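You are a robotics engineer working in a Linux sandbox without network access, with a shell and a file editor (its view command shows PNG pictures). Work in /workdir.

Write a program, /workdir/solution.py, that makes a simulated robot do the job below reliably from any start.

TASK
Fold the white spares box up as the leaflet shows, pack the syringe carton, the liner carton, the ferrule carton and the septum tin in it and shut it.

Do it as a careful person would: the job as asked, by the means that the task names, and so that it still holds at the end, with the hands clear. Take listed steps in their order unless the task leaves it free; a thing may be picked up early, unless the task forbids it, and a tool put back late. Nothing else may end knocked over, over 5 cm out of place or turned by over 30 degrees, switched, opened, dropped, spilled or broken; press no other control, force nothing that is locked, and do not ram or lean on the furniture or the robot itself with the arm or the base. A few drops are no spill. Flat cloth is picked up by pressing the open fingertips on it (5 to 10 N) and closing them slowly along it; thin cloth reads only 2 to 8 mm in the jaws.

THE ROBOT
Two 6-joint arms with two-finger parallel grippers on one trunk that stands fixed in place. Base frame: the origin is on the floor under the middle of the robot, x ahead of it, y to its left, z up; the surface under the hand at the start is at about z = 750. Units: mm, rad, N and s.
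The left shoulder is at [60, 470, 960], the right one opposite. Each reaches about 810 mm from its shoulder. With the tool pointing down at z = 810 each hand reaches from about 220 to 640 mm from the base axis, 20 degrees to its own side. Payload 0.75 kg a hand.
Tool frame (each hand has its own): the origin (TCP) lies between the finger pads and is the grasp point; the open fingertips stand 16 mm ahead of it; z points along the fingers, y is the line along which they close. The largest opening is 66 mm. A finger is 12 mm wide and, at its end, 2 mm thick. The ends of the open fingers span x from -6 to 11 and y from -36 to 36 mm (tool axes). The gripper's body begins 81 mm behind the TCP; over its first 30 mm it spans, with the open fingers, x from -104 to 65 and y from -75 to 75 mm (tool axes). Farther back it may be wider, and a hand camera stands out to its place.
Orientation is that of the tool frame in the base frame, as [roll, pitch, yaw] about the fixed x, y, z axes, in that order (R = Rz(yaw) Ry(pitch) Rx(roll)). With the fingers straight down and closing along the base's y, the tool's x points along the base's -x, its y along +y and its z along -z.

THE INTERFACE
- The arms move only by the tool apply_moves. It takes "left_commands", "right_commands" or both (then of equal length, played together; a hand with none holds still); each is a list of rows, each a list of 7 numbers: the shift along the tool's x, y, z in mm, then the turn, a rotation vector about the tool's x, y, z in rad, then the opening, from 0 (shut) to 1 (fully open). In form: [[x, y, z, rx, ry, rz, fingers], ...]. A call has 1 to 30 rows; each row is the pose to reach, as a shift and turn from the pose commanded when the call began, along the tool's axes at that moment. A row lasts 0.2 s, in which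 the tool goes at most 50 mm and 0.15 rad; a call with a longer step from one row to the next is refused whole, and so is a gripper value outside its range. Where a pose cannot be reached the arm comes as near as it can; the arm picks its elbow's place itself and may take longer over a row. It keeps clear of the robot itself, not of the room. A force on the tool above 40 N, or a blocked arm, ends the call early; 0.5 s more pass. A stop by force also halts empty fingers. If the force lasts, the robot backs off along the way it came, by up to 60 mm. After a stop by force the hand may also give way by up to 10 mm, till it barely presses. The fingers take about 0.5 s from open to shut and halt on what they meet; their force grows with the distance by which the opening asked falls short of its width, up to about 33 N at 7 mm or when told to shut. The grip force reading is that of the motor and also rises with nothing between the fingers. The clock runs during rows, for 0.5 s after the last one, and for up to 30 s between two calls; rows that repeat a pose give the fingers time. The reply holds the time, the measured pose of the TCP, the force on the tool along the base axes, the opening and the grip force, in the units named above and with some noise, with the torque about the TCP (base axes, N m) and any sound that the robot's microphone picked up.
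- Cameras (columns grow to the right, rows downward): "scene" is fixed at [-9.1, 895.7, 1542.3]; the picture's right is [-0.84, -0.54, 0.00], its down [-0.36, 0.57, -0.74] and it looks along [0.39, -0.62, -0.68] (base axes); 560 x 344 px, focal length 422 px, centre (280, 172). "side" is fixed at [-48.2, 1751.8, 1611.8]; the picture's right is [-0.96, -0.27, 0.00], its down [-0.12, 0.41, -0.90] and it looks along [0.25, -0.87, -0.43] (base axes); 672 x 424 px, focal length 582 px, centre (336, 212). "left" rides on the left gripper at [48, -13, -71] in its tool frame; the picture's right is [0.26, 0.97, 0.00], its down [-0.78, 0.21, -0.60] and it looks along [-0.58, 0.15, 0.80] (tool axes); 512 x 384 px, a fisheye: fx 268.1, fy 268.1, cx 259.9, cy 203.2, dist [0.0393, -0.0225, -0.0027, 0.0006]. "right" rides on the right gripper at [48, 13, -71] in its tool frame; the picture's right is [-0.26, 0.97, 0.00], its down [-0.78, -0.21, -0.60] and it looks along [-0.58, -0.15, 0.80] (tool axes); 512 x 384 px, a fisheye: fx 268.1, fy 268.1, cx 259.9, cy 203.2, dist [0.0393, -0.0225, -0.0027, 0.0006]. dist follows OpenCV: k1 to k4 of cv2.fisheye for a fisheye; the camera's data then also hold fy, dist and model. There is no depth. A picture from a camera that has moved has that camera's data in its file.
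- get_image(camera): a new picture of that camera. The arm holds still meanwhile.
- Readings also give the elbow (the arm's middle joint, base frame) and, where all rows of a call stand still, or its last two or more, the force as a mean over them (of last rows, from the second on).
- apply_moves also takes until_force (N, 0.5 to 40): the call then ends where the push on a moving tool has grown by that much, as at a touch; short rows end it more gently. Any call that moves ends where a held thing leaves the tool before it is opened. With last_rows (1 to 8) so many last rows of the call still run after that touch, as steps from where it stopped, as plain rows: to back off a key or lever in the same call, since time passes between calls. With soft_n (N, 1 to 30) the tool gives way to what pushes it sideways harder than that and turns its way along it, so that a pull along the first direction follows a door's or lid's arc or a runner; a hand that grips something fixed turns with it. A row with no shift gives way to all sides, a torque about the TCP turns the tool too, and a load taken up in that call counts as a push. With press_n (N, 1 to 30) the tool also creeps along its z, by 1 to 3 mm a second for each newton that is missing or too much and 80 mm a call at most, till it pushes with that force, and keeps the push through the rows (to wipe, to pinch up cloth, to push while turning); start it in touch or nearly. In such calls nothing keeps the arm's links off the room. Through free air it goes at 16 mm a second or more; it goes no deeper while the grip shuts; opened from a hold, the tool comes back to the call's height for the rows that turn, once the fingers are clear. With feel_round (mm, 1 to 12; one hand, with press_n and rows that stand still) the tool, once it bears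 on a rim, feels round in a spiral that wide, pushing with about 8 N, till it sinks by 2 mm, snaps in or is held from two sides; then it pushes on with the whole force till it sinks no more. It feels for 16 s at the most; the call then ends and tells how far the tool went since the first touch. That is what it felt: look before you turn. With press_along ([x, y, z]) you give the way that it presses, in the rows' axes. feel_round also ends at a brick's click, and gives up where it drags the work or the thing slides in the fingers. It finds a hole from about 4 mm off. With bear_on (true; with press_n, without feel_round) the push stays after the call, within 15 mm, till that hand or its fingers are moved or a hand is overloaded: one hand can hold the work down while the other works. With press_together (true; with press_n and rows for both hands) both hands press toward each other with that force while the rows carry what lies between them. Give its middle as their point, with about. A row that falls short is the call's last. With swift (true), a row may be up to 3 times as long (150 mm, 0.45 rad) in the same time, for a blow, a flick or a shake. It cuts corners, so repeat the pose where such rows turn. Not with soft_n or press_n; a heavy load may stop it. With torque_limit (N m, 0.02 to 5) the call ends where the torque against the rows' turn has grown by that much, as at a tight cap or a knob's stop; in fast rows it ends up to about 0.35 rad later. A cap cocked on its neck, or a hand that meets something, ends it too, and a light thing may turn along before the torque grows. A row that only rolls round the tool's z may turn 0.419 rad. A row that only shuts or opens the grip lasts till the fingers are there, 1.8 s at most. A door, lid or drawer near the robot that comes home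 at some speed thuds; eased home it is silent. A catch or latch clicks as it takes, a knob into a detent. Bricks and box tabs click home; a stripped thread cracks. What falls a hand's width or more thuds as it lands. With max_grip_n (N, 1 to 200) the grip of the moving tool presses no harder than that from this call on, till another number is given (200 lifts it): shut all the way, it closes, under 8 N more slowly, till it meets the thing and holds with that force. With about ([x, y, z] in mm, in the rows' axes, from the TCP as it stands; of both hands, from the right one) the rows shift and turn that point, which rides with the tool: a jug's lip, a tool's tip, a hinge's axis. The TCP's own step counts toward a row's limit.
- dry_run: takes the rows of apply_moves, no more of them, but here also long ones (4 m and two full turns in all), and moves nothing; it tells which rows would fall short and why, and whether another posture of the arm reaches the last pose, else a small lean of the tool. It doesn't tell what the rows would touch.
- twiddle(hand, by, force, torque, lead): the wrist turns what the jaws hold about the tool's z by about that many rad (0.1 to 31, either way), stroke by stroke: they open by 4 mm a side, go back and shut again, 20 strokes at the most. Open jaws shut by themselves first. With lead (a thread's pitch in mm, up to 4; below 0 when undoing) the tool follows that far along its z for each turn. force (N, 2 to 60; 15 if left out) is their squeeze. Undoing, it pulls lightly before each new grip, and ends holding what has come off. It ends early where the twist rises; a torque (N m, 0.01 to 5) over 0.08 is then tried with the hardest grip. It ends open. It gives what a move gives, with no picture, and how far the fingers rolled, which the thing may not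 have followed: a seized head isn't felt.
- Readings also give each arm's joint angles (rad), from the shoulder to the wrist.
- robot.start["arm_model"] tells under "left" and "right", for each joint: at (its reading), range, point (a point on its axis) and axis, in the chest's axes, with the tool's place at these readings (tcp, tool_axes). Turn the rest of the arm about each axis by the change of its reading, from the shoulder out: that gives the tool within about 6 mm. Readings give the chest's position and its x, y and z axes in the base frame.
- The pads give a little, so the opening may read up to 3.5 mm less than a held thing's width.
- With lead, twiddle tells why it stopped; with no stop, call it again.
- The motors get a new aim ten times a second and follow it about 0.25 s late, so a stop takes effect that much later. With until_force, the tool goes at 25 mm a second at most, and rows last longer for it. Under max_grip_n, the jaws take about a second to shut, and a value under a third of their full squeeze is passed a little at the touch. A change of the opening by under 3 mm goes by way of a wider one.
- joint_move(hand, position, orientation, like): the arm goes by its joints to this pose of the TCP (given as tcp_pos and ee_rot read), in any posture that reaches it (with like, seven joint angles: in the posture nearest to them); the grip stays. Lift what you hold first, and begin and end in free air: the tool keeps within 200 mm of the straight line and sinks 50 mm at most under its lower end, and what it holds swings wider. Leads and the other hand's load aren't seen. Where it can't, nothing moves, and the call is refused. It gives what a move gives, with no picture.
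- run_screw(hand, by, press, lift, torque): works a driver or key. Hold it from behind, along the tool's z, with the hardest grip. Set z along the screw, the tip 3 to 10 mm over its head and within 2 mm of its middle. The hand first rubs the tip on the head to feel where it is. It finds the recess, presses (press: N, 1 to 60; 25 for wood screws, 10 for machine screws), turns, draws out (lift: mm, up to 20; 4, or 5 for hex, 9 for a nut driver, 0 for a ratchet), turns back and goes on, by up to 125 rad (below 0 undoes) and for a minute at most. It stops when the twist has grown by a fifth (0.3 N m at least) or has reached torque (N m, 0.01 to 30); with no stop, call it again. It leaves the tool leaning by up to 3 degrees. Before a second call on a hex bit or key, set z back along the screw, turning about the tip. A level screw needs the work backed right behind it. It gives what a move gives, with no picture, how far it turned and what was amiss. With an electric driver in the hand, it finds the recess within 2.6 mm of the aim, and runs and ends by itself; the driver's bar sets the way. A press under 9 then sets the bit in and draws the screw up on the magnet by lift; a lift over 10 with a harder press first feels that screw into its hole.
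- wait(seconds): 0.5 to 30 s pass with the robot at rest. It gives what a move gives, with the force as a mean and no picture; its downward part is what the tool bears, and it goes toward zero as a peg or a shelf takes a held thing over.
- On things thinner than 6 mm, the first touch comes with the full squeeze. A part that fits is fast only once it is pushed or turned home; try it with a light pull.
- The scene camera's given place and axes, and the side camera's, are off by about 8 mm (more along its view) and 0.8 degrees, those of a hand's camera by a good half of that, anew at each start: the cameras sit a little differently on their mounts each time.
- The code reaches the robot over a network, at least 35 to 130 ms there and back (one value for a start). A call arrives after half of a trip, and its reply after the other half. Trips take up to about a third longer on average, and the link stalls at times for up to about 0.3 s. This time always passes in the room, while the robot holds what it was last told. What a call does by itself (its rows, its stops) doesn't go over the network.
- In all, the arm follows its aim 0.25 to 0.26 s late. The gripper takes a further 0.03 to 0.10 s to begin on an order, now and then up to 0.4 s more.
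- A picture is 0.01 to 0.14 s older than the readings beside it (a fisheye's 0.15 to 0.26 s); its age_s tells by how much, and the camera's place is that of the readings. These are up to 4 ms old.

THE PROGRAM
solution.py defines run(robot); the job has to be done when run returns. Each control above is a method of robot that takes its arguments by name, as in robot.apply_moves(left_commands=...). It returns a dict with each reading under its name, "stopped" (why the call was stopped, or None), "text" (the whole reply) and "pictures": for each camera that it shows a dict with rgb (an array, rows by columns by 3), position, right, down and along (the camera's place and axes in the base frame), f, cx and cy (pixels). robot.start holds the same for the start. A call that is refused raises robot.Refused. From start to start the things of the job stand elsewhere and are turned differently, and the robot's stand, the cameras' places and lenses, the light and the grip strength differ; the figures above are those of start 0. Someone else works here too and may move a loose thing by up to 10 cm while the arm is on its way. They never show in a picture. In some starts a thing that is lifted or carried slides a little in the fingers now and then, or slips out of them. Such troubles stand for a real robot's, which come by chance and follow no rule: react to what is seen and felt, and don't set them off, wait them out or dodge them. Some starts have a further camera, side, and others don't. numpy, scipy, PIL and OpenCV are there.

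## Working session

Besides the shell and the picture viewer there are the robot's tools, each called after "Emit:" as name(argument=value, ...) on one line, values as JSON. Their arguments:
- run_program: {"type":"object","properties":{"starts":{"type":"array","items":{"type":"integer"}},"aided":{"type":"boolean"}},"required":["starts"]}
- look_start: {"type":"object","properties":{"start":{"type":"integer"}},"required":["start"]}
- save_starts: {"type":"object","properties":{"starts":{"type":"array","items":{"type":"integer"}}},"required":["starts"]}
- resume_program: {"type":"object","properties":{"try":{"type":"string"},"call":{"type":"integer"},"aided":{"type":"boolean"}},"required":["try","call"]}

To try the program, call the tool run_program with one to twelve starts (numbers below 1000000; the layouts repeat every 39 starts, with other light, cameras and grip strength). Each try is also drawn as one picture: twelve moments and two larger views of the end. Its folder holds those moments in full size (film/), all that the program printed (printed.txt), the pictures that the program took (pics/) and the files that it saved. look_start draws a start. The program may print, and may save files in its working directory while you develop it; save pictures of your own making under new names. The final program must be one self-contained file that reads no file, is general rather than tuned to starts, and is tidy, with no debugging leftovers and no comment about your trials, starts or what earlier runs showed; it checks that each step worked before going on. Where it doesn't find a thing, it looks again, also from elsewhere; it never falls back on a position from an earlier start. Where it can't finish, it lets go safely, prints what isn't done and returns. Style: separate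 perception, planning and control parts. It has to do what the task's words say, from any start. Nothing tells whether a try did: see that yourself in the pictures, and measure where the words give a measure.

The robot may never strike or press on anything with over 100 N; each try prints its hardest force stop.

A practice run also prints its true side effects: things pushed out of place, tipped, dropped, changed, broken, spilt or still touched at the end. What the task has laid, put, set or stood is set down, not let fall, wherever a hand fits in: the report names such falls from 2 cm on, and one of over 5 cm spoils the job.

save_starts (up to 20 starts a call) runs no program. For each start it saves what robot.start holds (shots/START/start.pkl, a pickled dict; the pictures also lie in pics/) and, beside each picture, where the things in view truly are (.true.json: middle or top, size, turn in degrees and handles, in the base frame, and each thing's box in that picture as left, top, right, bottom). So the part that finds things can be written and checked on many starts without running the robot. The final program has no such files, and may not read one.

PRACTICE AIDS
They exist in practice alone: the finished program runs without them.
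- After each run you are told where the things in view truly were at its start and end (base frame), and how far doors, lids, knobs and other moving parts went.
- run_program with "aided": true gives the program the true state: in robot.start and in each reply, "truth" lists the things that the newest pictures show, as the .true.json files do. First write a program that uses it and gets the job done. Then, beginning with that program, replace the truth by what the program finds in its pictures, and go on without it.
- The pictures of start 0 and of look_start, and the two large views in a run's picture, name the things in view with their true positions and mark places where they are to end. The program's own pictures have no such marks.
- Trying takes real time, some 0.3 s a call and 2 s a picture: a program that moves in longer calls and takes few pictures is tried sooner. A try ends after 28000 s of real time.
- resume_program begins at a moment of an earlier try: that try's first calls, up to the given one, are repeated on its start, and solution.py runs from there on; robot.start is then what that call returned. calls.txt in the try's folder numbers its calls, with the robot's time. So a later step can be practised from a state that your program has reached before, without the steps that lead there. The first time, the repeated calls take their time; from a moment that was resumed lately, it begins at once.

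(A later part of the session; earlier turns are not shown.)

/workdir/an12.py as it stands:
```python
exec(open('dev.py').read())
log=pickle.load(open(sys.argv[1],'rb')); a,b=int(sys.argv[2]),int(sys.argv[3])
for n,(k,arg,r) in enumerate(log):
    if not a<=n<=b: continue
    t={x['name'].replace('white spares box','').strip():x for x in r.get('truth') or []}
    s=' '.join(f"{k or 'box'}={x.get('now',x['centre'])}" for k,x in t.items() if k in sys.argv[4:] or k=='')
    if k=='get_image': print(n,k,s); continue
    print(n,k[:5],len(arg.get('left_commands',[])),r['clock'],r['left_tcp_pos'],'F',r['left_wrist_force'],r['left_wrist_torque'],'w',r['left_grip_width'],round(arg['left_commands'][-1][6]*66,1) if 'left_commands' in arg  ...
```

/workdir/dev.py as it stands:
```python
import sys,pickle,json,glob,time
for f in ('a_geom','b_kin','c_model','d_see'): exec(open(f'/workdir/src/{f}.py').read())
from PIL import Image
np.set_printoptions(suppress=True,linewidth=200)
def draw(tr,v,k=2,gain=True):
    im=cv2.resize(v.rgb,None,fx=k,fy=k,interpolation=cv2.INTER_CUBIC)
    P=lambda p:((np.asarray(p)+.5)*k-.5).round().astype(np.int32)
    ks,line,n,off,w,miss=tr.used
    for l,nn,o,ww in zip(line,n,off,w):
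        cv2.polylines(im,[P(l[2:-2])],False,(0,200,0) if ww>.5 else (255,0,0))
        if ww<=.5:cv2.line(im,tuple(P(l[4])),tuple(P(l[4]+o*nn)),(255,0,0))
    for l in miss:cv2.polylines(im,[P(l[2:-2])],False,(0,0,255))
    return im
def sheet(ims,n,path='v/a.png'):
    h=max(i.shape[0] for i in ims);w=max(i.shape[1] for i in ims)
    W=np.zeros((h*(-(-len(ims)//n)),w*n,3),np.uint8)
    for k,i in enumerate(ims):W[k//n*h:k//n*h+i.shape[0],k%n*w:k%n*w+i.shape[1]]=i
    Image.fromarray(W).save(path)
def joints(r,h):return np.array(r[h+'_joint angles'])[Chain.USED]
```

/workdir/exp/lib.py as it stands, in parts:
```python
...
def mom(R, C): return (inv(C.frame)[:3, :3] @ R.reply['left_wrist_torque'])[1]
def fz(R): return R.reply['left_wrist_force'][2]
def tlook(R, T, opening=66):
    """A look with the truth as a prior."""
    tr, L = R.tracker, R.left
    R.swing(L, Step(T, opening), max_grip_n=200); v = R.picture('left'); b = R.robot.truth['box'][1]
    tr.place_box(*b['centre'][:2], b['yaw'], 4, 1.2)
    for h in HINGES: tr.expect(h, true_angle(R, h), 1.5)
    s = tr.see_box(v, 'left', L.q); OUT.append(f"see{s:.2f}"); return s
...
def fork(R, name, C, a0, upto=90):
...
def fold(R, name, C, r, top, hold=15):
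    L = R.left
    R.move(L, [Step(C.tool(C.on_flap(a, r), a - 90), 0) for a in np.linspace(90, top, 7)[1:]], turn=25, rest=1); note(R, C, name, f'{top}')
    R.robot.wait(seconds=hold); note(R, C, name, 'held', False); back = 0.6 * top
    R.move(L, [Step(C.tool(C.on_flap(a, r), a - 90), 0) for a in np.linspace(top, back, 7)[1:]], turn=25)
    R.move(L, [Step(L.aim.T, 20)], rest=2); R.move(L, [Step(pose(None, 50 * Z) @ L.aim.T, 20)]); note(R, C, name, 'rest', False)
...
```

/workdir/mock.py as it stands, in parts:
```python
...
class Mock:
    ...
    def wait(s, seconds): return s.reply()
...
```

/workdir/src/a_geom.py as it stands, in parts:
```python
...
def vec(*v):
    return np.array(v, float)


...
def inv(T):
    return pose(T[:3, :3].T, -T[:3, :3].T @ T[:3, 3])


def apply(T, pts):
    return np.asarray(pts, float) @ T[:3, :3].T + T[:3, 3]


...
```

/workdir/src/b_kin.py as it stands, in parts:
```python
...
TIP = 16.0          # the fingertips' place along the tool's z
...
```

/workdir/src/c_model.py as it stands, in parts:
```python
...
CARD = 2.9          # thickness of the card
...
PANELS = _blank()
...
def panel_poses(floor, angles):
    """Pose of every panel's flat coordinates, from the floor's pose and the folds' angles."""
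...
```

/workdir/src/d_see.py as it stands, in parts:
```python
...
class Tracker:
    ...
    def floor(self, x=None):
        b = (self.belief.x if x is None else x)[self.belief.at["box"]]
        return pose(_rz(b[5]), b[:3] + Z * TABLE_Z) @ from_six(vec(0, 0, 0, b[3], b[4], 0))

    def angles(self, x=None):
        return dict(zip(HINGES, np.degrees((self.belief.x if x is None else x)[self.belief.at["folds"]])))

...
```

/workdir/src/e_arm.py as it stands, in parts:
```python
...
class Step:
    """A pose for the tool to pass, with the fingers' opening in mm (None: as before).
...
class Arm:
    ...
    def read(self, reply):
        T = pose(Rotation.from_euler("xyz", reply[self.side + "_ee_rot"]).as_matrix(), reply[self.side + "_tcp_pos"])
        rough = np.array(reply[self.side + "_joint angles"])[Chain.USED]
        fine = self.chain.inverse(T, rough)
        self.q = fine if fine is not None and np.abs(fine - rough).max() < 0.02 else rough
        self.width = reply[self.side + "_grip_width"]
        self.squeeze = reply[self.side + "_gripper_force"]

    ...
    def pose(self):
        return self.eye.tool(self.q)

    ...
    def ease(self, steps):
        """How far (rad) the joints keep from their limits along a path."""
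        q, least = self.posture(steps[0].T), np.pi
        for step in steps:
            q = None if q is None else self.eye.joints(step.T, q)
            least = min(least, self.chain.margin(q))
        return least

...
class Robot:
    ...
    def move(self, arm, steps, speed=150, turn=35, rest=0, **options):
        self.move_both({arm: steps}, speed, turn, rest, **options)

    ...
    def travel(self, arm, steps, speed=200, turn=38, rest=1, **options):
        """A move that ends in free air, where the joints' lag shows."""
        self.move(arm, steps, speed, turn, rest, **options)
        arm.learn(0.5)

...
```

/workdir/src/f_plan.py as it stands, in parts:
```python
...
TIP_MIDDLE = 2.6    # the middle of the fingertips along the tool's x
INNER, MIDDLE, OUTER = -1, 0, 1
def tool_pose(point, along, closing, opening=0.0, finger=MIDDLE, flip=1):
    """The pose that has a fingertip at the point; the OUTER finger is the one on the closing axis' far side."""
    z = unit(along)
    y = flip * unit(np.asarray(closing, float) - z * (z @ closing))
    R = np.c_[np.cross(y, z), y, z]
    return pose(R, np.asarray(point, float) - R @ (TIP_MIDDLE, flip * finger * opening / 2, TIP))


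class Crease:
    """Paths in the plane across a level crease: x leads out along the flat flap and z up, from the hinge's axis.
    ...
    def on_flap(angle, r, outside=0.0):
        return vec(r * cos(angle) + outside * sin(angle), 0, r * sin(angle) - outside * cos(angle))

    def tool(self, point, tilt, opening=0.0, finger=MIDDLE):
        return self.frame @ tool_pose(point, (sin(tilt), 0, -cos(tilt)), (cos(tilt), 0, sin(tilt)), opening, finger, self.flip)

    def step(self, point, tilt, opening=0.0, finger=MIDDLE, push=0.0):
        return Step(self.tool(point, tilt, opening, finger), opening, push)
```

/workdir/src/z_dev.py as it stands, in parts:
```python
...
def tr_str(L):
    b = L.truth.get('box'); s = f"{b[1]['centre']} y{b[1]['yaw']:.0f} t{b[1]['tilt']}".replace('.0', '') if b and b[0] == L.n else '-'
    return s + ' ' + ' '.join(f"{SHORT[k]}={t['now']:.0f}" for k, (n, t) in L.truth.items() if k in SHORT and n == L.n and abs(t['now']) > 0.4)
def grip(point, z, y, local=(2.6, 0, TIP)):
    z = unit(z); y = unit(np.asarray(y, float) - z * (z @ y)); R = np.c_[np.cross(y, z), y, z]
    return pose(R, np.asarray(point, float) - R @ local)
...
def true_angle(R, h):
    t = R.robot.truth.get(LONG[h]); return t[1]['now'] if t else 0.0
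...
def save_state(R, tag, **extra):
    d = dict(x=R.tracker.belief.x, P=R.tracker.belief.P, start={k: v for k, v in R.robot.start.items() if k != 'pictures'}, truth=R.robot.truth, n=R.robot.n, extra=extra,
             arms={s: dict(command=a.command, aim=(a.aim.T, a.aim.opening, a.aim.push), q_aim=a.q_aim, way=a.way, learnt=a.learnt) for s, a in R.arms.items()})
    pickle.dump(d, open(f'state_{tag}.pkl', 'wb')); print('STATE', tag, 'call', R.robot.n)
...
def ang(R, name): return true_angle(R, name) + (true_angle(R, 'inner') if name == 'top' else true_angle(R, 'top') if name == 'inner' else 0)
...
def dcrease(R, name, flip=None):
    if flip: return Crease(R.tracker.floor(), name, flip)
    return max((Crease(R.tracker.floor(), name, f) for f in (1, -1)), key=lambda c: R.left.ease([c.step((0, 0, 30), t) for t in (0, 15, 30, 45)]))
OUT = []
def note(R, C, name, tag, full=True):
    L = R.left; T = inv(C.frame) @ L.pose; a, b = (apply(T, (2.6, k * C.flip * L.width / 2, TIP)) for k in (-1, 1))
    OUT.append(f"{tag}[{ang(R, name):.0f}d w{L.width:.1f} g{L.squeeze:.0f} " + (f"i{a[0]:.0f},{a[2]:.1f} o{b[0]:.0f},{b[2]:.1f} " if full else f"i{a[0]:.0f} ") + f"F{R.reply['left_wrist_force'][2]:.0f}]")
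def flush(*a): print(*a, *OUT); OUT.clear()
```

```bash
cd /workdir; cat >> exp/lib.py <<'EOF'
def press(R, step, want=20, N=10):
    L = R.left; R.move(L, [step(N)], speed=25, rest=1)
    for _ in range(4):
        if fz(R) > want - 2: break
        N += min(want - fz(R), 8); R.move(L, [step(N)], speed=25, rest=1)
    return N
def pinch2(R, name, C, want=18, d=12, ex=3, level=0.0, roll=12, force=200, turn=25):
    tr, L = R.tracker, R.left; n = C.length
    d = min(d, 62 - n); w = n + d + 3.5; E = vec(n + 3.5, 0, -CARD / 2); t = -5.0
    R.travel(L, [C.step(E + 22 * Z, t, w, OUTER), C.step(E + 7 * Z, t, w, OUTER)], speed=100)
    N = press(R, lambda N: C.step(E, t, w, OUTER, N), want); s = f"N{N:.0f} F{fz(R):.0f} m"
    for _ in range(10):
        s += f"{mom(R, C):.1f} "
        if mom(R, C) > level: break
        t += 0.5; R.move(L, [C.step(E, t, w, OUTER, N)])
    OUT.append(s + f"t{t}"); P = apply(inv(C.frame) @ C.tool(E, t, w, OUTER), (TIP_MIDDLE, -C.flip * w / 2, TIP))
    c = n + d - ex
    R.move(L, [Step(C.tool(P, t, n + d, INNER), c, N)], rest=2, max_grip_n=force); note(R, C, name, f's{mom(R, C):.1f}', False)
    w = L.width + 1; P = vec(n - w, 0, P[2]); c = min(c, L.width - 2)
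    R.move(L, [Step(C.tool(P - X * max(r, 0) / 8, r, w, INNER), c - r / 14, N) for r in (2, 7, 12, 22, 32, 42) if r <= roll], turn=turn); note(R, C, name, 'R', False)
    R.move(L, [Step(C.tool(P + 12 * Z, roll, w, INNER), c), C.step((n / 2, 0, 50), roll * .6, 66)], max_grip_n=200)
def tab(R, flip, x=50.5, push=3, lift=12, N=6, force=200):
    L = R.left; F = R.tracker.floor(); side = -2.2 if flip < 0 else 7.45
    def at(y, z, w, N=0): return Step(F @ grip((x, y, z), -Z, -flip * X, (side, 0, TIP)), w, N)
    assert (inv(F) @ at(0, 0, 0).T)[1, 0] * flip > 0
    R.travel(L, [at(-197, 22, 42), at(-197, 7, 42)], speed=100)
    N = press(R, lambda N: at(-197, 0, 42, N), 12, N); OUT.append(f"N{N:.0f} F{fz(R):.0f}")
    R.move(L, [at(-191.3 + push, 0, 42, N)], speed=20, rest=1); OUT.append(tr_str(R.robot)[:16])
    R.move(L, [at(-191.3 + push, 0, 22, N)], rest=3, max_grip_n=force); OUT.append(f"w{L.width} g{L.squeeze}")
    R.move(L, [at(-191.3 + push, lift, 22)], speed=20, rest=1); OUT.append(f"w{L.width} g{L.squeeze} {tr_str(R.robot)}")
    R.move(L, [at(-191.3 + push, lift, 44), at(-197, 40, 44)], max_grip_n=200)
EOF
cat > exp/e15.py <<'EOF'
RESUME = '/workdir/runs/021_start0/state_a.pkl'
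def experiment(R):
    tr, L = R.tracker, R.left
    def attempt(f, *a, **k):
        try: f(R, *a, **k)
        except Trouble as e:
            OUT.append('TR ' + str(e)[:70]); R.move(L, [Step(pose(None, 60 * Z) @ L.pose, 66)], max_grip_n=200)
        flush(a[0], *k.items())
    for flip, v in ((1, {}), (1, dict(x=-50.5)), (1, dict(push=6))):
        tlook(R, tr.floor() @ grip((0, -170, 85), -Z, -flip * X)); attempt(tab, flip, **v)
    for v in [dict(), dict(level=0.4), dict(ex=5), dict(level=-0.4), dict(ex=2, want=22)]:
        for name in ('flap', 'side_l'):
            C = dcrease(R, name); tlook(R, C.tool((C.length / 2, 0, 85), 0)); attempt(pinch2, name, dcrease(R, name, C.flip), **v)
    print(tr_str(R.robot))
EOF
./mk e15; python3 mock.py 0; tail -2 /tmp/mock_start0/more.txt | cut -c1-200
```

```text
ok
Traceback (most recent call last):
  File "/workdir/mock.py", line 42, in <module>
    g['run'](m); sys.stdout = sys.__stdout__
    ~~~~~~~~^^^
  File "solution.py", line 977, in run
    try: experiment(R)
         ~~~~~~~~~~^^^
  File "solution.py", line 1100, in experiment
    tlook(R, tr.floor() @ grip((0, -170, 85), -Z, -flip * X)); attempt(tab, flip, **v)
                                                               ~~~~~~~^^^^^^^^^^^^^^^^
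  File "solution.py", line 1095, in attempt
    try: f(R, *a, **k)
         ~^^^^^^^^^^^^
  File "solution.py", line 1084, in tab
    assert (inv(F) @ at(0, 0, 0).T)[1, 0] * flip > 0
           ^^^^^^^^^^^^^^^^^^^^^^^^^^^^^^^^^^^^^^^^^
AssertionError
```

```bash
cd /workdir; sed -i 's/side = -2.2 if flip < 0 else 7.45/side = -2.2 if flip > 0 else 7.45/; /assert (inv(F) @ at/d' exp/lib.py; ./mk e15; python3 mock.py 0; tail -2 /tmp/mock_start0/more.txt | cut -c1-200
```

```text
ok
mock end 249 s 214 calls
side_l ('ex', 2) ('want', 22) see0.90 N42 F0 m0.0 0.0 0.0 0.0 0.0 0.0 0.0 0.0 0.0 0.0 t0.0 s0.0[0d w60.0 g0 i-8 F0] R[0d w57.1 g0 i-7 F0]
[383, 256, 751] y0 t0 
```

Emit:
resume_program(try="021_start0", call=16, aided=true)

```text
start 0: the program ran to its end; ended at 227 s after 145 calls; force stops 0; side effects: none; picture: runs/022_start0/film.png
truly, at the start (base frame, mm): white spares box middle [412.0, 257.0, 751.0], turned 0.0 degrees; syringe carton middle [466.0, -183.0, 764.0], turned -121.0 degrees; white spares box inside top [412.0, 259.0, 753.0], turned 0.0 degrees; liner carton middle [404.0, -131.0, 763.0], turned -126.0 degrees; ferrule carton middle [351.0, -59.0, 763.0], turned -119.0 degrees; septum tin middle [304.0, -132.0, 764.0], turned -123.0 degrees; grey picking tray middle [392.0, -135.0, 756.0], turned -123.0 degrees; white spares box left side middle [294.0, 257.0, 751.0], turned to 0.0 degrees (shut 90.0, open 0.0); white spares box front wall middle [413.0, 149.0, 751.0], turned to -0.0 degrees (shut 90.0, open 0.0); white spares box left front ear middle [295.0, 149.0, 751.0], turned to -0.0 degrees (shut 90.0, open 0.0); white spares box wall top middle [413.0, 119.0, 751.0], turned to -0.0 degrees (shut 90.0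, open 0.0); white spares box inner wall middle [413.0, 90.0, 751.0], turned to -0.0 degrees (shut 90.0, open 0.0); white spares box back wall middle [412.0, 366.0, 751.0], turned to -0.0 degrees (shut 90.0, open 0.0); white spares box left back ear middle [294.0, 364.0, 751.0], turned to 0.0 degrees (shut 90.0, open 0.0); headspace cap middle [605.0, -64.0, 821.0], turned -90.0 degrees; white spares box right side middle [530.0, 258.0, 751.0], turned to 0.0 degrees (shut 90.0, open 0.0)
truly, at the end (base frame, mm): white spares box middle [387.0, 277.0, 751.0], turned -1.0 degrees; syringe carton middle [466.0, -183.0, 764.0], turned -121.0 degrees; white spares box inside top [387.0, 278.0, 753.0], turned -1.0 degrees; liner carton middle [404.0, -131.0, 763.0], turned -126.0 degrees; ferrule carton middle [351.0, -59.0, 763.0], turned -119.0 degrees; septum tin middle [304.0, -132.0, 764.0], turned -123.0 degrees; white spares box left side middle [268.0, 278.0, 753.0], turned to 2.4 degrees (shut 90.0, open 0.0); white spares box left back ear middle [270.0, 386.0, 753.0], turned to 0.2 degrees (shut 90.0, open 0.0); white spares box left front ear middle [267.0, 171.0, 753.0], turned to 0.3 degrees (shut 90.0, open 0.0); white spares box back wall middle [388.0, 385.0, 752.0], turned to 0.0 degrees (shut 90.0, open 0.0); white spares box front wall middle [385.0, 168.0, 752.0], turned to 0.0 degrees (shut 90.0, open 0.0); white spares box wall top middle [385.0, 138.0, 752.0], turned to 0.0 degrees (shut 90.0, open 0.0); white spares box inner wall middle [384.0, 109.0, 752.0], turned to 0.0 degrees (shut 90.0, open 0.0); white spares box left lid wing middle [282.0, 493.0, 752.0], turned to 0.2 degrees (shut 90.0, open 0.0); white spares box right side middle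 [505.0, 275.0, 752.0], turned to 0.3 degrees (shut 90.0, open 0.0); white spares box lid middle [389.0, 488.0, 752.0], turned to -0.0 degrees (shut 90.0, open 0.0)
truly, parts that move: white spares box left side turns from 90 (shut) to 0 (open) degrees: 0 at the start, 0 to 16.7 on the way, 2.4 at the end; white spares box front wall turns from 90 (shut) to 0 (open) degrees: -0 at the start, -0 to 0.2 on the way, 0 at the end; white spares box left front ear turns from 90 (shut) to 0 (open) degrees: -0 at the start, -0 to 0.3 on the way, 0.3 at the end; white spares box wall top turns from 90 (shut) to 0 (open) degrees: -0 at the start, -0 to -0 on the way, 0 at the end; white spares box inner wall turns from 90 (shut) to 0 (open) degrees: -0 at the start, -0 to -0 on the way, 0 at the end; white spares box back wall turns from 90 (shut) to 0 (open) degrees: -0 at the start, -0.2 to 0.1 on the way, 0 at the end; white spares box left back ear turns from 90 (shut) to 0 (open) degrees: 0 at the start, 0 to 0.2 on the way, 0.2 at the end; white spares box right side turns from 90 (shut) to 0 (open) degrees: 0 at the start, 0 to 0.3 on the way, 0.3 at the end
```

```bash
cd /workdir; cat runs/022_start0/more.txt | cut -c1-330
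```

```text
1 see0.96 N9 F12 [383, 256, 751]  w23.2 g4.8 w22.0 g0.1 [384, 261, 751] y1 t0 
1 ('x', -50.5) see0.93 N9 F12 [384, 261, 751]  w21.9 g0.4 w21.9 g0.0 [385, 267, 751] y0 t0 
1 ('push', 6) see0.93 N9 F11 [385, 267, 751]  w23.2 g4.1 w22.0 g0.0 [382, 275, 751] y0 t0 
flap see0.97 N10 F17 m-0.2 -0.4 -0.3 -0.2 -0.5 1.0 t-2.5 s0.8[0d w55.1 g3 i-9 F20] R[1d w52.2 g0 i-9 F17]
side_l see0.98 N13 F19 m-0.6 -0.3 -0.3 -0.3 -0.1 -0.1 0.4 t-2.0 s0.4[1d w60.3 g6 i-8 F11] R[17d w59.8 g7 i-8 F14]
flap ('level', 0.4) see0.97 N10 F16 m-0.2 -0.1 -0.1 -0.5 -0.5 0.5 t-2.5 s0.9[1d w55.7 g5 i-9 F21] R[2d w51.9 g0 i-7 F17]
side_l ('level', 0.4) see1.00 N10 F23 m-1.1 -0.3 -0.3 -0.5 -0.3 -0.4 0.5 t-2.0 s0.5[1d w61.4 g6 i-9 F12] R[2d w58.1 g0 i-9 F8]
flap ('ex', 5) see0.97 N13 F18 m-0.3 -0.5 -0.4 -0.4 -0.4 0.2 t-2.5 s0.8[1d w55.2 g10 i-9 F21] R[19d w54.2 g7 i-9 F21]
side_l ('ex', 5) see0.98 N10 F20 m-0.8 -0.4 -0.3 -0.1 -0.0 0.1 t-2.5 s0.4[2d w58.3 g4 i-6 F8] R[4d w54.5 g0 i-5 F5]
flap ('level', -0.4) see0.93 N10 F19 m-0.3 t-5.0 s-0.5[3d w54.3 g0 i-6 F22] R[4d w51.4 g0 i-7 F17]
side_l ('level', -0.4) see1.00 N10 F27 m-1.3 -0.6 -0.3 t-4.0 s-0.6[4d w59.7 g4 i-5 F21] R[3d w56.9 g0 i-7 F4]
flap ('ex', 2) ('want', 22) see0.96 N15 F20 m-0.3 -0.2 -0.3 -0.3 -0.6 0.7 t-2.5 s0.9[4d w55.4 g1 i-9 F23] R[19d w54.2 g6 i-8 F21]
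side_l ('ex', 2) ('want', 22) see0.97 N10 F20 m-1.0 -0.2 -0.2 -0.3 -0.1 -0.1 0.7 t-2.0 s0.5[3d w61.6 g4 i-8 F15] R[2d w58.3 g0 i-8 F16]
[387, 277, 751] y-1 t0 side_l=2
```

```bash
cd /workdir; cat >> exp/lib.py <<'EOF'
def balance(R, C, E, w, want, level=0.1, t=-4.0, dt=0.5):
    L = R.left
    R.travel(L, [C.step(E + 22 * Z, t, w, OUTER), C.step(E + 7 * Z, t, w, OUTER)], speed=100)
    N = press(R, lambda N: C.step(E, t, w, OUTER, N), want); s = f"N{N:.0f} F{fz(R):.0f} m"
    for _ in range(10):
        if mom(R, C) > level: break
        t += dt; R.move(L, [C.step(E, t, w, OUTER, N)])
    OUT.append(s + f"{mom(R, C):.1f} t{t}"); return N, t
def slit(R, name, C, want=18, more=0.5, roll=12, rows=10):
    L = R.left; n = 50.8; w = 56; E = vec(n + 2.5, 0, -CARD / 2)
    N, t = balance(R, C, E, w, want); t += more
    R.move(L, [C.step(E - 3 * X, t, w - 3, OUTER, N)], rest=1); note(R, C, name, f'a{mom(R, C):.1f}')
    E = E - 3 * X
    R.move(L, [C.step(E, t, c, OUTER, N) for c in (49, 45)], rest=2); note(R, C, name, f'b{mom(R, C):.1f}')
    R.move(L, [Step(C.tool(E, t + 0.7, 47, OUTER), 41, N)], rest=2); note(R, C, name, f'c{mom(R, C):.1f}')
    w = 47; P = vec(3.5, 0, 0)
    R.move(L, [Step(C.tool(P, r, w, INNER), 41, N / 2) for r in (2, 7, 12, 22, 32, 42) if r <= roll], turn=25); note(R, C, name, 'R', False)
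    R.move(L, [Step(C.tool(P + 12 * Z, roll, w, INNER), 56), C.step((n / 2, 0, 50), roll * .6, 66)], max_grip_n=200)
def pinch3(R, name, C, want=24, d=12, ex=5, back=0.5, roll=12, dwell=3, slow=(0.3, 0.6, 1.0, 1.5, 2.5), drag=0):
    L = R.left; n = C.length
    d = min(d, 62 - n); w = n + d + 3.5; E = vec(n + 3.5, 0, -CARD / 2)
    N, t = balance(R, C, E, w, want); E = vec(n - drag, 0, E[2]); c = n + d - ex
    R.move(L, [Step(C.tool(E, t, n + d - 1, OUTER), c, N)], rest=1); note(R, C, name, f's{mom(R, C):.1f}', False)
    R.move(L, [Step(C.tool(E, t - back, L.width + 1, OUTER), c, N)], rest=dwell); note(R, C, name, f'b{mom(R, C):.1f}', False)
    w = L.width + 1; P = apply(inv(C.frame) @ C.tool(E, t, w, OUTER), (TIP_MIDDLE, -C.flip * w / 2, TIP)); c = min(c, L.width - 2)
    R.move(L, [Step(C.tool(P, t + r, w, INNER), c, N) for r in slow] + [Step(C.tool(P - X * r / 8, r, w, INNER), c - r / 14, N) for r in (2, 7, 12, 22, 32, 42) if r <= roll], turn=25); note(R, C, name, 'R', False)
    R.move(L, [Step(C.tool(P + 12 * Z, roll, w, INNER), c), C.step((n / 2, 0, 50), roll * .6, 66)], max_grip_n=200)
EOF
cat > exp/e15.py <<'EOF'
RESUME = '/workdir/runs/021_start0/state_a.pkl'
def experiment(R):
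    tr, L = R.tracker, R.left
    def attempt(f, *a, **k):
        try: f(R, *a, **k)
        except Trouble as e:
            OUT.append('TR ' + str(e)[:70]); R.move(L, [Step(pose(None, 60 * Z) @ L.pose, 66)], max_grip_n=200)
        flush(f.__name__, a[0], *k.items())
    for v in [dict(), dict(more=1.0)]:
        for name, along in (('side_r', 108), ('side_l', 108)):
            C = dcrease(R, name); C = Crease(tr.floor(), name, C.flip, along); tlook(R, C.tool((25, 0, 85), 0)); attempt(slit, name, Crease(tr.floor(), name, C.flip, along), **v)
    for v in [dict(), dict(back=0), dict(back=0, slow=(), drag=4), dict(ex=7, want=28), dict(back=0.3, drag=4)]:
        for name in ('flap', 'inner'):
            C = dcrease(R, name); tlook(R, C.tool((C.length / 2, 0, 85), 0)); attempt(pinch3, name, dcrease(R, name, C.flip), **v)
    print(tr_str(R.robot))
EOF
./mk e15; python3 mock.py 0; tail -1 /tmp/mock_start0/more.txt | cut -c1-200
```

```text
ok
mock end 337 s 302 calls
[383, 256, 751] y0 t0 
```

Emit:
resume_program(try="021_start0", call=16, aided=true)

```text
start 0: the program ran to its end; ended at 271 s after 163 calls; force stops 1, the hardest at 40 N; side effects: none; picture: runs/023_start0/film.png
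truly, at the start (base frame, mm): white spares box middle [412.0, 257.0, 751.0], turned 0.0 degrees; syringe carton middle [466.0, -183.0, 764.0], turned -121.0 degrees; white spares box inside top [412.0, 259.0, 753.0], turned 0.0 degrees; liner carton middle [404.0, -131.0, 763.0], turned -126.0 degrees; ferrule carton middle [351.0, -59.0, 763.0], turned -119.0 degrees; septum tin middle [304.0, -132.0, 764.0], turned -123.0 degrees; grey picking tray middle [392.0, -135.0, 756.0], turned -123.0 degrees; white spares box left side middle [294.0, 257.0, 751.0], turned to 0.0 degrees (shut 90.0, open 0.0); white spares box front wall middle [413.0, 149.0, 751.0], turned to -0.0 degrees (shut 90.0, open 0.0); white spares box left front ear middle [295.0, 149.0, 751.0], turned to -0.0 degrees (shut 90.0, open 0.0); white spares box wall top middle [413.0, 119.0, 751.0], turned to -0.0 degrees (shut 90.0, open 0.0); white spares box inner wall middle [413.0, 90.0, 751.0], turned to -0.0 degrees (shut 90.0, open 0.0); white spares box back wall middle [412.0, 366.0, 751.0], turned to -0.0 degrees (shut 90.0, open 0.0); white spares box left back ear middle [294.0, 364.0, 751.0], turned to 0.0 degrees (shut 90.0, open 0.0); headspace cap middle [605.0, -64.0, 821.0], turned -90.0 degrees; white spares box right side middle [530.0, 258.0, 751.0], turned to 0.0 degrees (shut 90.0, open 0.0)
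truly, at the end (base frame, mm): white spares box middle [387.0, 222.0, 752.0], turned 2.0 degrees; syringe carton middle [466.0, -183.0, 764.0], turned -121.0 degrees; white spares box inside top [387.0, 223.0, 753.0], turned 2.0 degrees; liner carton middle [404.0, -131.0, 763.0], turned -126.0 degrees; ferrule carton middle [351.0, -59.0, 763.0], turned -119.0 degrees; septum tin middle [304.0, -132.0, 764.0], turned -123.0 degrees; white spares box inner wall middle [392.0, 54.0, 752.0], turned to -0.0 degrees (shut 90.0, open 0.0); white spares box wall top middle [391.0, 84.0, 752.0], turned to 0.4 degrees (shut 90.0, open 0.0); white spares box front wall middle [390.0, 114.0, 752.0], turned to -0.1 degrees (shut 90.0, open 0.0); white spares box right front ear middle [508.0, 118.0, 752.0], turned to 0.3 degrees (shut 90.0, open 0.0); white spares box left front ear middle [272.0, 111.0, 752.0], turned to 0.2 degrees (shut 90.0, open 0.0); grey picking tray middle [392.0, -135.0, 756.0], turned -123.0 degrees; white spares box right side middle [505.0, 225.0, 752.0], turned to 0.0 degrees (shut 90.0, open 0.0); headspace cap middle [605.0, 40.0, 821.0], turned -90.0 degrees; white spares box left side middle [269.0, 218.0, 752.0], turned to 0.2 degrees (shut 90.0, open 0.0); headspace vial middle [605.0, 40.0, 787.0], turned -90.0 degrees
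truly, parts that move: white spares box left side turns from 90 (shut) to 0 (open) degrees: 0 at the start, 0 to 0.2 on the way, 0.2 at the end; white spares box front wall turns from 90 (shut) to 0 (open) degrees: -0 at the start, -0.2 to 0.1 on the way, -0.1 at the end; white spares box left front ear turns from 90 (shut) to 0 (open) degrees: -0 at the start, -0 to 0.2 on the way, 0.2 at the end; white spares box wall top turns from 90 (shut) to 0 (open) degrees: -0 at the start, -0 to 9.4 on the way, 0.4 at the end; white spares box inner wall turns from 90 (shut) to 0 (open) degrees: -0 at the start, -0 to 8.9 on the way, -0 at the end; white spares box back wall turns from 90 (shut) to 0 (open) degrees: -0 at the start, -0.2 to -0 on the way, -0 at the end; white spares box left back ear turns from 90 (shut) to 0 (open) degrees: 0 at the start, 0 to 0.3 on the way, 0.3 at the end; white spares box right side turns from 90 (shut) to 0 (open) degrees: 0 at the start, -0.4 to 12.4 on the way, 0 at the end
```

```bash
cd /workdir; cat runs/023_start0/more.txt | cut -c1-330
```

```text
slit side_r see0.93 N14 F18 m0.2 t-3.5 a1.2[0d w54.1 g3 i-0,1.6 o54,-0.8 F21] b-0.3[-0d w46.7 g7 i6,0.9 o52,-0.9 F15] c0.2[0d w46.2 g25 i8,-0.1 o54,-1.0 F18] R[12d w46.4 g25 i7 F13]
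slit side_l see0.94 TR left hand out of reach, approached as far as the arm can: row 3 (row 3
slit side_r ('more', 1.0) see0.94 N18 F18 m0.5 t-3.0 a1.2[0d w53.4 g2 i1,1.6 o54,0.3 F22] b-0.2[-0d w46.4 g9 i5,0.6 o52,-0.8 F14] c0.3[0d w46.4 g26 i8,-0.2 o54,-0.9 F18] R[12d w46.3 g25 i8 F12]
slit side_l ('more', 1.0) see0.95 TR left hand out of reach, approached as far as the arm can: row 3 (row 3
pinch3 flap see0.94 N25 F23 m0.6 t-2.5 s0.8[0d w57.4 g16 i-11 F24] b0.0[0d w54.5 g8 i-9 F21] R[18d w54.0 g6 i-8 F25]
pinch3 inner see0.92 N23 F24 m1.3 t-2.5 s1.3[1d w60.0 g9 i-8 F23] b0.4[1d w60.0 g10 i-8 F17] R[18d w59.3 g11 i-8 F23]
pinch3 flap ('back', 0) see0.97 N18 F23 m0.7 t-3.0 s0.8[2d w55.4 g10 i-10 F25] b0.7[2d w55.4 g10 i-10 F23] R[20d w54.9 g6 i-10 F19]
pinch3 inner ('back', 0) see0.92 N21 F23 m1.4 t-2.5 s1.2[1d w59.7 g9 i-7 F23] b1.2[1d w59.7 g9 i-7 F23] R[17d w59.4 g12 i-7 F23]
pinch3 flap ('back', 0) ('slow', ()) ('drag', 4) see0.97 N20 F23 m1.1 t-2.0 s1.0[4d w56.1 g13 i-10 F29] b1.0[4d w56.1 g12 i-10 F28] R[22d w55.0 g10 i-12 F21]
pinch3 inner ('back', 0) ('slow', ()) ('drag', 4) see0.87 N23 F23 m1.3 t-3.0 s1.0[2d w60.1 g10 i-8 F19] b0.9[2d w60.1 g10 i-8 F19] R[18d w59.6 g8 i-8 F19]
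pinch3 flap ('ex', 7) ('want', 28) see0.93 N29 F30 m1.4 t-2.5 s1.2[5d w55.4 g17 i-10 F34] b0.1[4d w53.3 g10 i-8 F23] R[22d w52.7 g8 i-8 F26]
pinch3 inner ('ex', 7) ('want', 28) see0.87 TR stopped in row 2 (left hand): the force on the tool passed its limit a
pinch3 flap ('back', 0.3) ('drag', 4) see0.97 N10 F28 m0.3 t-1.0 s1.0[6d w57.6 g17 i-15 F30] b0.9[6d w57.5 g16 i-15 F27] R[22d w56.4 g13 i-19 F22]
pinch3 inner ('back', 0.3) ('drag', 4) see0.86 N32 F22 m1.3 t-3.0 s0.9[0d w57.3 g1 i-1 F20] b0.4[0d w57.4 g1 i-2 F18] R[0d w55.0 g0 i-1 F21]
[387, 222, 752] y2 t0 
```

```bash
cd /workdir; cat >> exp/lib.py <<'EOF'
def recover(R, e):
    L = R.left; OUT.append('TR ' + str(e)[:70]); R.move(L, [Step(L.pose, min(66, L.width + 12))], max_grip_n=200, rest=1); R.move(L, [Step(pose(None, 60 * Z) @ L.pose, 66)])
def raise_flap(R, name, flip, slits=()):
    L = R.left; tr = R.tracker; C = Crease(tr.floor(), name, flip)
    for k in range(8):
        along = slits[0] if slits and k % 2 == 0 else 0
        tlook(R, Crease(tr.floor(), name, flip, along * 0.7).tool((C.length / 2, 0, 85), 0)); a0 = ang(R, name)
        if a0 > 11: break
        try:
            if along: slit(R, name, Crease(tr.floor(), name, flip, along), roll=42)
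            else: pinch3(R, name, Crease(tr.floor(), name, flip), back=0, slow=(1,), drag=2, dwell=1, roll=42)
        except Trouble as e: recover(R, e)
        flush(name, along)
    C = Crease(tr.floor(), name, flip)
    r = fork(R, name, C, max(a0, 11)); flush(name, 'fork')
    return C, r
def best_flip(R, name):
    return max((1, -1), key=lambda f: R.left.ease([Crease(R.tracker.floor(), name, f).step(Crease.on_flap(a, 40), a - 90) for a in range(90, 151, 10)]))
def ear_tool(R, name, a, r, z, flip, lean=0):
    ps = panel_poses(R.tracker.floor(), {**R.tracker.angles(), name: a}); p = PANELS[name]; s = np.sign(p.hinge[0]); T = ps[name]
    return tool_pose(apply(T, (s * (91.5 + z), p.hinge[1] + p.outward[1] * r, CARD / 2)), T[:3, :3] @ (-s * X), T[:3, 2], flip=flip)
def fold_ear(R, name, top=148, r=36, z=30, hold=15):
    L = R.left; a0 = true_angle(R, name)
    flip = max((1, -1), key=lambda f: L.ease([Step(ear_tool(R, name, a, r, z, f)) for a in np.linspace(a0, top, 8)]))
    tlook(R, pose(None, 70 * Z) @ ear_tool(R, name, a0, r, z, flip), 40); at = lambda a, z=z: ear_tool(R, name, a, r, z, flip)
    R.travel(L, [Step(at(a0, z + 35), 24), Step(at(a0), 24)], speed=80); R.move(L, [Step(at(a0), 0)], rest=2); OUT.append(f"w{L.width} g{L.squeeze} {tr_str(R.robot)}")
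    for part in np.array_split(np.linspace(a0, top, 13)[1:], 3):
        R.move(L, [Step(at(a), 0) for a in part]); OUT.append(f"{part[-1]:.0f}:{true_angle(R, name):.0f} {tr_str(R.robot)[:20]}")
    R.robot.wait(seconds=hold)
    R.move(L, [Step(at(a), 0) for a in np.linspace(top, 0.6 * top, 6)[1:]]); R.move(L, [Step(at(0.6 * top), 20)], rest=2); R.move(L, [Step(at(0.6 * top, z + 60), 20)])
    flush(name, flip, '->', tr_str(R.robot))
EOF
cat > exp/e16.py <<'EOF'
RESUME = '/workdir/runs/021_start0/state_a.pkl'
def experiment(R):
    tr, L = R.tracker, R.left
    for name, along in (('side_l', 108), ('side_r', 108)):
        if name == 'side_l': along = 108 if apply(Crease(np.eye(4), name, 1, 108).frame, (0, 0, 0))[1] < 0 else -108
        flip = best_flip(R, name)
        C, r = raise_flap(R, name, flip, (along,)); fold(R, name, C, r, 146); flush(name, flip, tr_str(R.robot))
        save_state(R, name)
    for name in ('ear_lf', 'ear_rf', 'ear_rb', 'ear_lb'):
        try: fold_ear(R, name)
        except Trouble as e: recover(R, e); flush(name)
        save_state(R, name)
    tlook(R, tr.floor() @ grip((0, 0, 150), -Z, Y)); flush(tr_str(R.robot)); save_state(R, 'b')
EOF
./mk e16; python3 mock.py 0; tail -4 /tmp/mock_start0/more.txt | cut -c1-200; python3 -c "
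exec(open('dev.py').read());exec(open('src/f_plan.py').read());print([apply(Crease(np.eye(4),n,1,108).frame,(0,0,0)) for n in ('side_l','side_r')])"
```

```text
ok
ear_rf TR the left arm cannot reach [520. 145. 822.]
ear_rb TR the left arm cannot reach [520. 373. 822.]
ear_lb see0.90 TR the left arm cannot reach [225. 367. 780.]
mock end 423 s 386 calls
ear_lb see0.90 TR the left arm cannot reach [225. 367. 780.]
STATE ear_lb call 418
[383, 256, 751] y0 t0  see0.90
STATE b call 420
[array([ -91.5 , -108.  ,    1.45]), array([ 91.5 , 108.  ,   1.45])]
MOCK big joint step left [ 0.02 -0.01  0.06 -0.83 -0.01  0.84] [ 0.32  0.48  2.14 -1.68  0.14  0.41]
MOCK big joint step left [-0.02 -0.02 -0.07  0.95  0.   -0.96] [ 0.32  0.36  2.12 -0.89  0.18 -0.39]
MOCK big joint step left [ 0.02 -0.01  0.06 -0.83 -0.01  0.84] [ 0.32  0.48  2.14 -1.68  0.14  0.41]
MOCK big joint step left [-0.02 -0.02 -0.07  0.95  0.   -0.96] [ 0.32  0.36  2.13 -0.89  0.18 -0.39]
MOCK big joint step left [ 0.02 -0.01  0.06 -0.83 -0.01  0.84] [ 0.32  0.48  2.14 -1.68  0.14  0.41]
MOCK big joint step left [-0.02 -0.02 -0.07  0.95  0.   -0.96] [ 0.32  0.36  2.13 -0.89  0.18 -0.39]
MOCK big joint step left [ 0.02 -0.01  0.06 -0.83 -0.01  0.84] [ 0.32  0.48  2.14 -1.68  0.14  0.41]
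MOCK big joint step left [-0.02 -0.02 -0.07  0.95  0.   -0.96] [ 0.32  0.36  2.13 -0.89  0.18 -0.39]
```

Emit:
resume_program(try="021_start0", call=16, aided=true)

```text
start 0: the program ran to its end; ended at 119 s after 55 calls; force stops 0; side effects: none; picture: runs/024_start0/film.png
truly, at the start (base frame, mm): white spares box middle [412.0, 257.0, 751.0], turned 0.0 degrees; syringe carton middle [466.0, -183.0, 764.0], turned -121.0 degrees; white spares box inside top [412.0, 259.0, 753.0], turned 0.0 degrees; liner carton middle [404.0, -131.0, 763.0], turned -126.0 degrees; ferrule carton middle [351.0, -59.0, 763.0], turned -119.0 degrees; septum tin middle [304.0, -132.0, 764.0], turned -123.0 degrees; grey picking tray middle [392.0, -135.0, 756.0], turned -123.0 degrees; white spares box left side middle [294.0, 257.0, 751.0], turned to 0.0 degrees (shut 90.0, open 0.0); white spares box front wall middle [413.0, 149.0, 751.0], turned to -0.0 degrees (shut 90.0, open 0.0); white spares box left front ear middle [295.0, 149.0, 751.0], turned to -0.0 degrees (shut 90.0, open 0.0); white spares box wall top middle [413.0, 119.0, 751.0], turned to -0.0 degrees (shut 90.0, open 0.0); white spares box inner wall middle [413.0, 90.0, 751.0], turned to -0.0 degrees (shut 90.0, open 0.0); white spares box back wall middle [412.0, 366.0, 751.0], turned to -0.0 degrees (shut 90.0, open 0.0); white spares box left back ear middle [294.0, 364.0, 751.0], turned to 0.0 degrees (shut 90.0, open 0.0); headspace cap middle [605.0, -64.0, 821.0], turned -90.0 degrees; white spares box right side middle [530.0, 258.0, 751.0], turned to 0.0 degrees (shut 90.0, open 0.0)
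truly, at the end (base frame, mm): white spares box middle [386.0, 463.0, 751.0], turned -1.0 degrees; syringe carton middle [466.0, -183.0, 764.0], turned -121.0 degrees; white spares box inside top [386.0, 464.0, 753.0], turned -1.0 degrees; liner carton middle [404.0, -131.0, 763.0], turned -126.0 degrees; ferrule carton middle [351.0, -59.0, 763.0], turned -119.0 degrees; septum tin middle [304.0, -132.0, 764.0], turned -123.0 degrees; white spares box right side middle [504.0, 460.0, 752.0], turned to 0.1 degrees (shut 90.0, open 0.0); white spares box right back ear middle [506.0, 568.0, 752.0], turned to 0.3 degrees (shut 90.0, open 0.0); white spares box right front ear middle [501.0, 353.0, 752.0], turned to 1.0 degrees (shut 90.0, open 0.0); leaflet middle [674.0, 508.0, 883.0], turned -92.0 degrees; white spares box back wall middle [388.0, 571.0, 752.0], turned to 0.0 degrees (shut 90.0, open 0.0); white spares box front wall middle [383.0, 354.0, 752.0], turned to 0.1 degrees (shut 90.0, open 0.0); white spares box wall top middle [383.0, 325.0, 752.0], turned to 0.9 degrees (shut 90.0, open 0.0); white spares box left side middle [291.0, 465.0, 778.0], turned to 82.6 degrees (shut 90.0, open 0.0); white spares box right lid wing middle [498.0, 675.0, 752.0], turned to 0.2 degrees (shut 90.0, open 0.0); white spares box left back ear middle [293.0, 572.0, 778.0], turned to -1.0 degrees (shut 90.0, open 0.0)
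truly, parts that move: white spares box left side turns from 90 (shut) to 0 (open) degrees: 0 at the start, 0 to 139.5 on the way, 82.6 at the end; white spares box front wall turns from 90 (shut) to 0 (open) degrees: -0 at the start, -3 to 4.3 on the way, 0.1 at the end; white spares box left front ear turns from 90 (shut) to 0 (open) degrees: -0 at the start, -5.7 to 1.2 on the way, 1.1 at the end; white spares box wall top turns from 90 (shut) to 0 (open) degrees: -0 at the start, -0 to 1.3 on the way, 0.9 at the end; white spares box inner wall turns from 90 (shut) to 0 (open) degrees: -0 at the start, -0 to 0.6 on the way, 0.6 at the end; white spares box back wall turns from 90 (shut) to 0 (open) degrees: -0 at the start, -2.7 to 1.9 on the way, 0 at the end; white spares box left back ear turns from 90 (shut) to 0 (open) degrees: 0 at the start, -7.2 to 1.1 on the way, -1 at the end; white spares box right side turns from 90 (shut) to 0 (open) degrees: 0 at the start, 0 to 0.8 on the way, 0.1 at the end
```

```bash
cd /workdir; cat runs/024_start0/more.txt | cut -c1-420
```

```text
side_l 108 see0.95 N13 F20 m0.6 t-2.0 a0.5[0d w53.2 g1 i-3,0.6 o50,-1.4 F15] b0.2[0d w48.6 g13 i-0,0.8 o48,-1.1 F20] c0.2[0d w46.8 g26 i2,-1.3 o49,-2.2 F12] R[42d w46.3 g26 i4 F12]
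side_l fork see0.22 met[28d w25.7 g32 i12,10.6 o38,10.1 F16] f[42d w14.8 g33 i20 F-1] f[67d w5.7 g33 i20 F-4] f[87d w1.8 g31 i-1 F2]
side_l 1 [389, 462, 752] y-2 t0 side_l=83 front=1 ear_lf=1 top=1 inner=1 ear_lb=-1 side_r=0 ear_rf=1 146[139d w2.4 g33 i-35,24.3 o-33,26.3 F14] held[140d w2.4 g33 i-35 F14] rest[83d w19.9 g0 i-7 F-10]
STATE side_l call 43
side_r 108 see0.94 N15 F17 m0.1 t-4.0 a0.3[0d w52.8 g0 i-1,0.6 o51,-2.3 F17] b0.1[1d w46.3 g7 i7,0.5 o53,-2.0 F13] c0.8[0d w41.8 g3 i10,0.6 o52,-0.7 F16] TR the left arm cannot reach [496. 566. 778.]
side_r 0 see1.00 N24 F23 m0.3 t-2.5 s1.4[1d w59.8 g10 i-5 F23] b1.2[1d w59.8 g10 i-5 F24] R[0d w54.1 g0 i-5 F10] TR left hand out of reach, approached as far as the arm can: row 3 (row 3
TROUBLE left hand out of reach, approached as far as the arm can: row 4 (row 4: the arm can't take that pose from this posture; short by 8.0 mm and 0.105 rad)
```

```bash
cd /workdir; python3 an12.py runs/024_start0/log.pkl 9 28 "left side" "left front ear" | cut -c1-220
```

```text
9 apply 1 38.0 [264.3, 145.9, 766.8] F [-9.5, 13.8, 14.6] [-0.15, -0.56, 0.04] w 55.7 56.0 0.0 box=[383.0, 255.0, 752.0] left front ear=0.2 left side=0.2
10 apply 2 39.0 [265.2, 145.5, 767.0] F [-7.9, 13.3, 15.2] [-0.19, -0.55, 0.06] w 53.2 53.0 1.3 box=[383.0, 255.0, 752.0] left front ear=0.6 left side=0.2
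11 apply 4 40.4 [264.7, 144.5, 767.2] F [4.0, -0.3, 19.6] [0.45, -0.24, 0.09] w 48.6 45.0 12.7 box=[383.0, 256.0, 752.0] left front ear=0.6 left side=0.3
12 apply 3 41.5 [263.8, 144.7, 765.6] F [-7.3, 11.3, 12.0] [-0.22, -0.19, 0.05] w 46.8 41.0 26.2 box=[383.0, 255.0, 752.0] left front ear=-0.0 left side=0.0
13 apply 9 43.9 [279.9, 146.0, 776.8] F [-10.7, 9.2, 11.5] [-0.03, -0.49, 0.05] w 46.3 41.0 25.6 box=[383.0, 254.0, 752.0] left front ear=-2.7 left side=41.6
14 apply 4 45.2 [272.2, 148.7, 812.7] F [10.9, -10.9, -5.1] [0.03, 0.26, -0.04] w 66.2 66.0 0.0 box=[391.0, 257.0, 772.0] left front ear=-2.2 left side=17.4
15 apply 6 47.0 [264.2, 253.8, 848.6] F [8.1, -9.7, -3.5] [0.19, 0.29, 0.06] w 66.2 66.0 0.1 box=[389.0, 363.0, 805.0] left front ear=-5.0 left side=16.8
16 get_image box=[389.0, 363.0, 805.0] left front ear=-5.0 left side=16.8
17 apply 8 49.6 [272.5, 356.5, 776.3] F [3.3, -2.7, 6.2] [0.22, 0.3, -0.09] w 63.0 63.3 0.0 box=[400.0, 464.0, 756.0] left front ear=-4.2 left side=16.8
18 apply 1 50.4 [272.4, 357.5, 770.3] F [3.1, -4.5, 6.7] [0.22, 0.27, -0.02] w 63.0 63.3 0.0 box=[400.0, 464.0, 753.0] left front ear=-4.3 left side=16.8
19 apply 3 51.5 [271.5, 354.8, 777.0] F [2.4, 1.0, 16.2] [0.42, -0.27, 0.14] w 25.7 0.0 32.3 box=[392.0, 466.0, 752.0] left front ear=-2.1 left side=27.8
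20 apply 3 52.7 [269.6, 354.0, 787.2] F [11.5, -3.7, -0.7] [-0.07, -0.83, 0.01] w 14.8 0.0 33.2 box=[390.0, 466.0, 752.0] left front ear=-3.4 left side=41.8
21 apply 2 53.7 [273.9, 355.4, 800.1] F [-1.0, -1.0, -4.2] [-0.2, -0.65, -0.06] w 5.7 0.0 32.9 box=[378.0, 471.0, 753.0] left front ear=-5.4 left side=66.7
22 apply 6 55.4 [296.9, 356.5, 808.0] F [-10.8, 3.2, 1.9] [-0.3, -0.43, 0.1] w 1.8 0.0 31.4 box=[384.0, 475.0, 759.0] left front ear=-5.2 left side=86.7
23 apply 13 58.6 [343.5, 358.0, 781.4] F [-15.2, 5.3, 14.0] [-0.31, -0.46, 0.06] w 2.4 0.0 32.6 box=[396.0, 468.0, 758.0] left front ear=-5.7 left side=139.4
24 wait 0 74.1 [345.3, 357.5, 781.2] F [-4.1, 2.3, 10.0] [-0.01, -0.36, -0.12] w 2.5  33.3 box=[397.0, 467.0, 757.0] left front ear=-4.9 left side=139.5
25 apply 12 77.1 [293.1, 354.9, 807.8] F [9.8, -4.1, -6.2] [0.05, 0.27, 0.05] w 2.0 0.0 30.4 box=[390.0, 461.0, 755.0] left front ear=1.2 left side=86.9
26 apply 3 78.7 [292.4, 355.3, 808.2] F [9.9, -3.8, -6.7] [0.12, 0.3, 0.05] w 19.9 20.0 0.1 box=[389.0, 462.0, 752.0] left front ear=1.2 left side=83.1
27 apply 2 79.6 [293.7, 355.5, 855.9] F [-1.4, -0.9, -9.8] [-0.09, -0.23, -0.04] w 19.9 20.0 0.1 box=[389.0, 462.0, 752.0] left front ear=1.2 left side=83.1
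28 apply 16 83.4 [413.4, 375.1, 863.0] F [-12.8, 1.9, -0.3] [-0.06, -0.32, 0.01] w 65.6 66.0 0.0 box=[389.0, 462.0, 752.0] left front ear=1.2 left side=83.1
```

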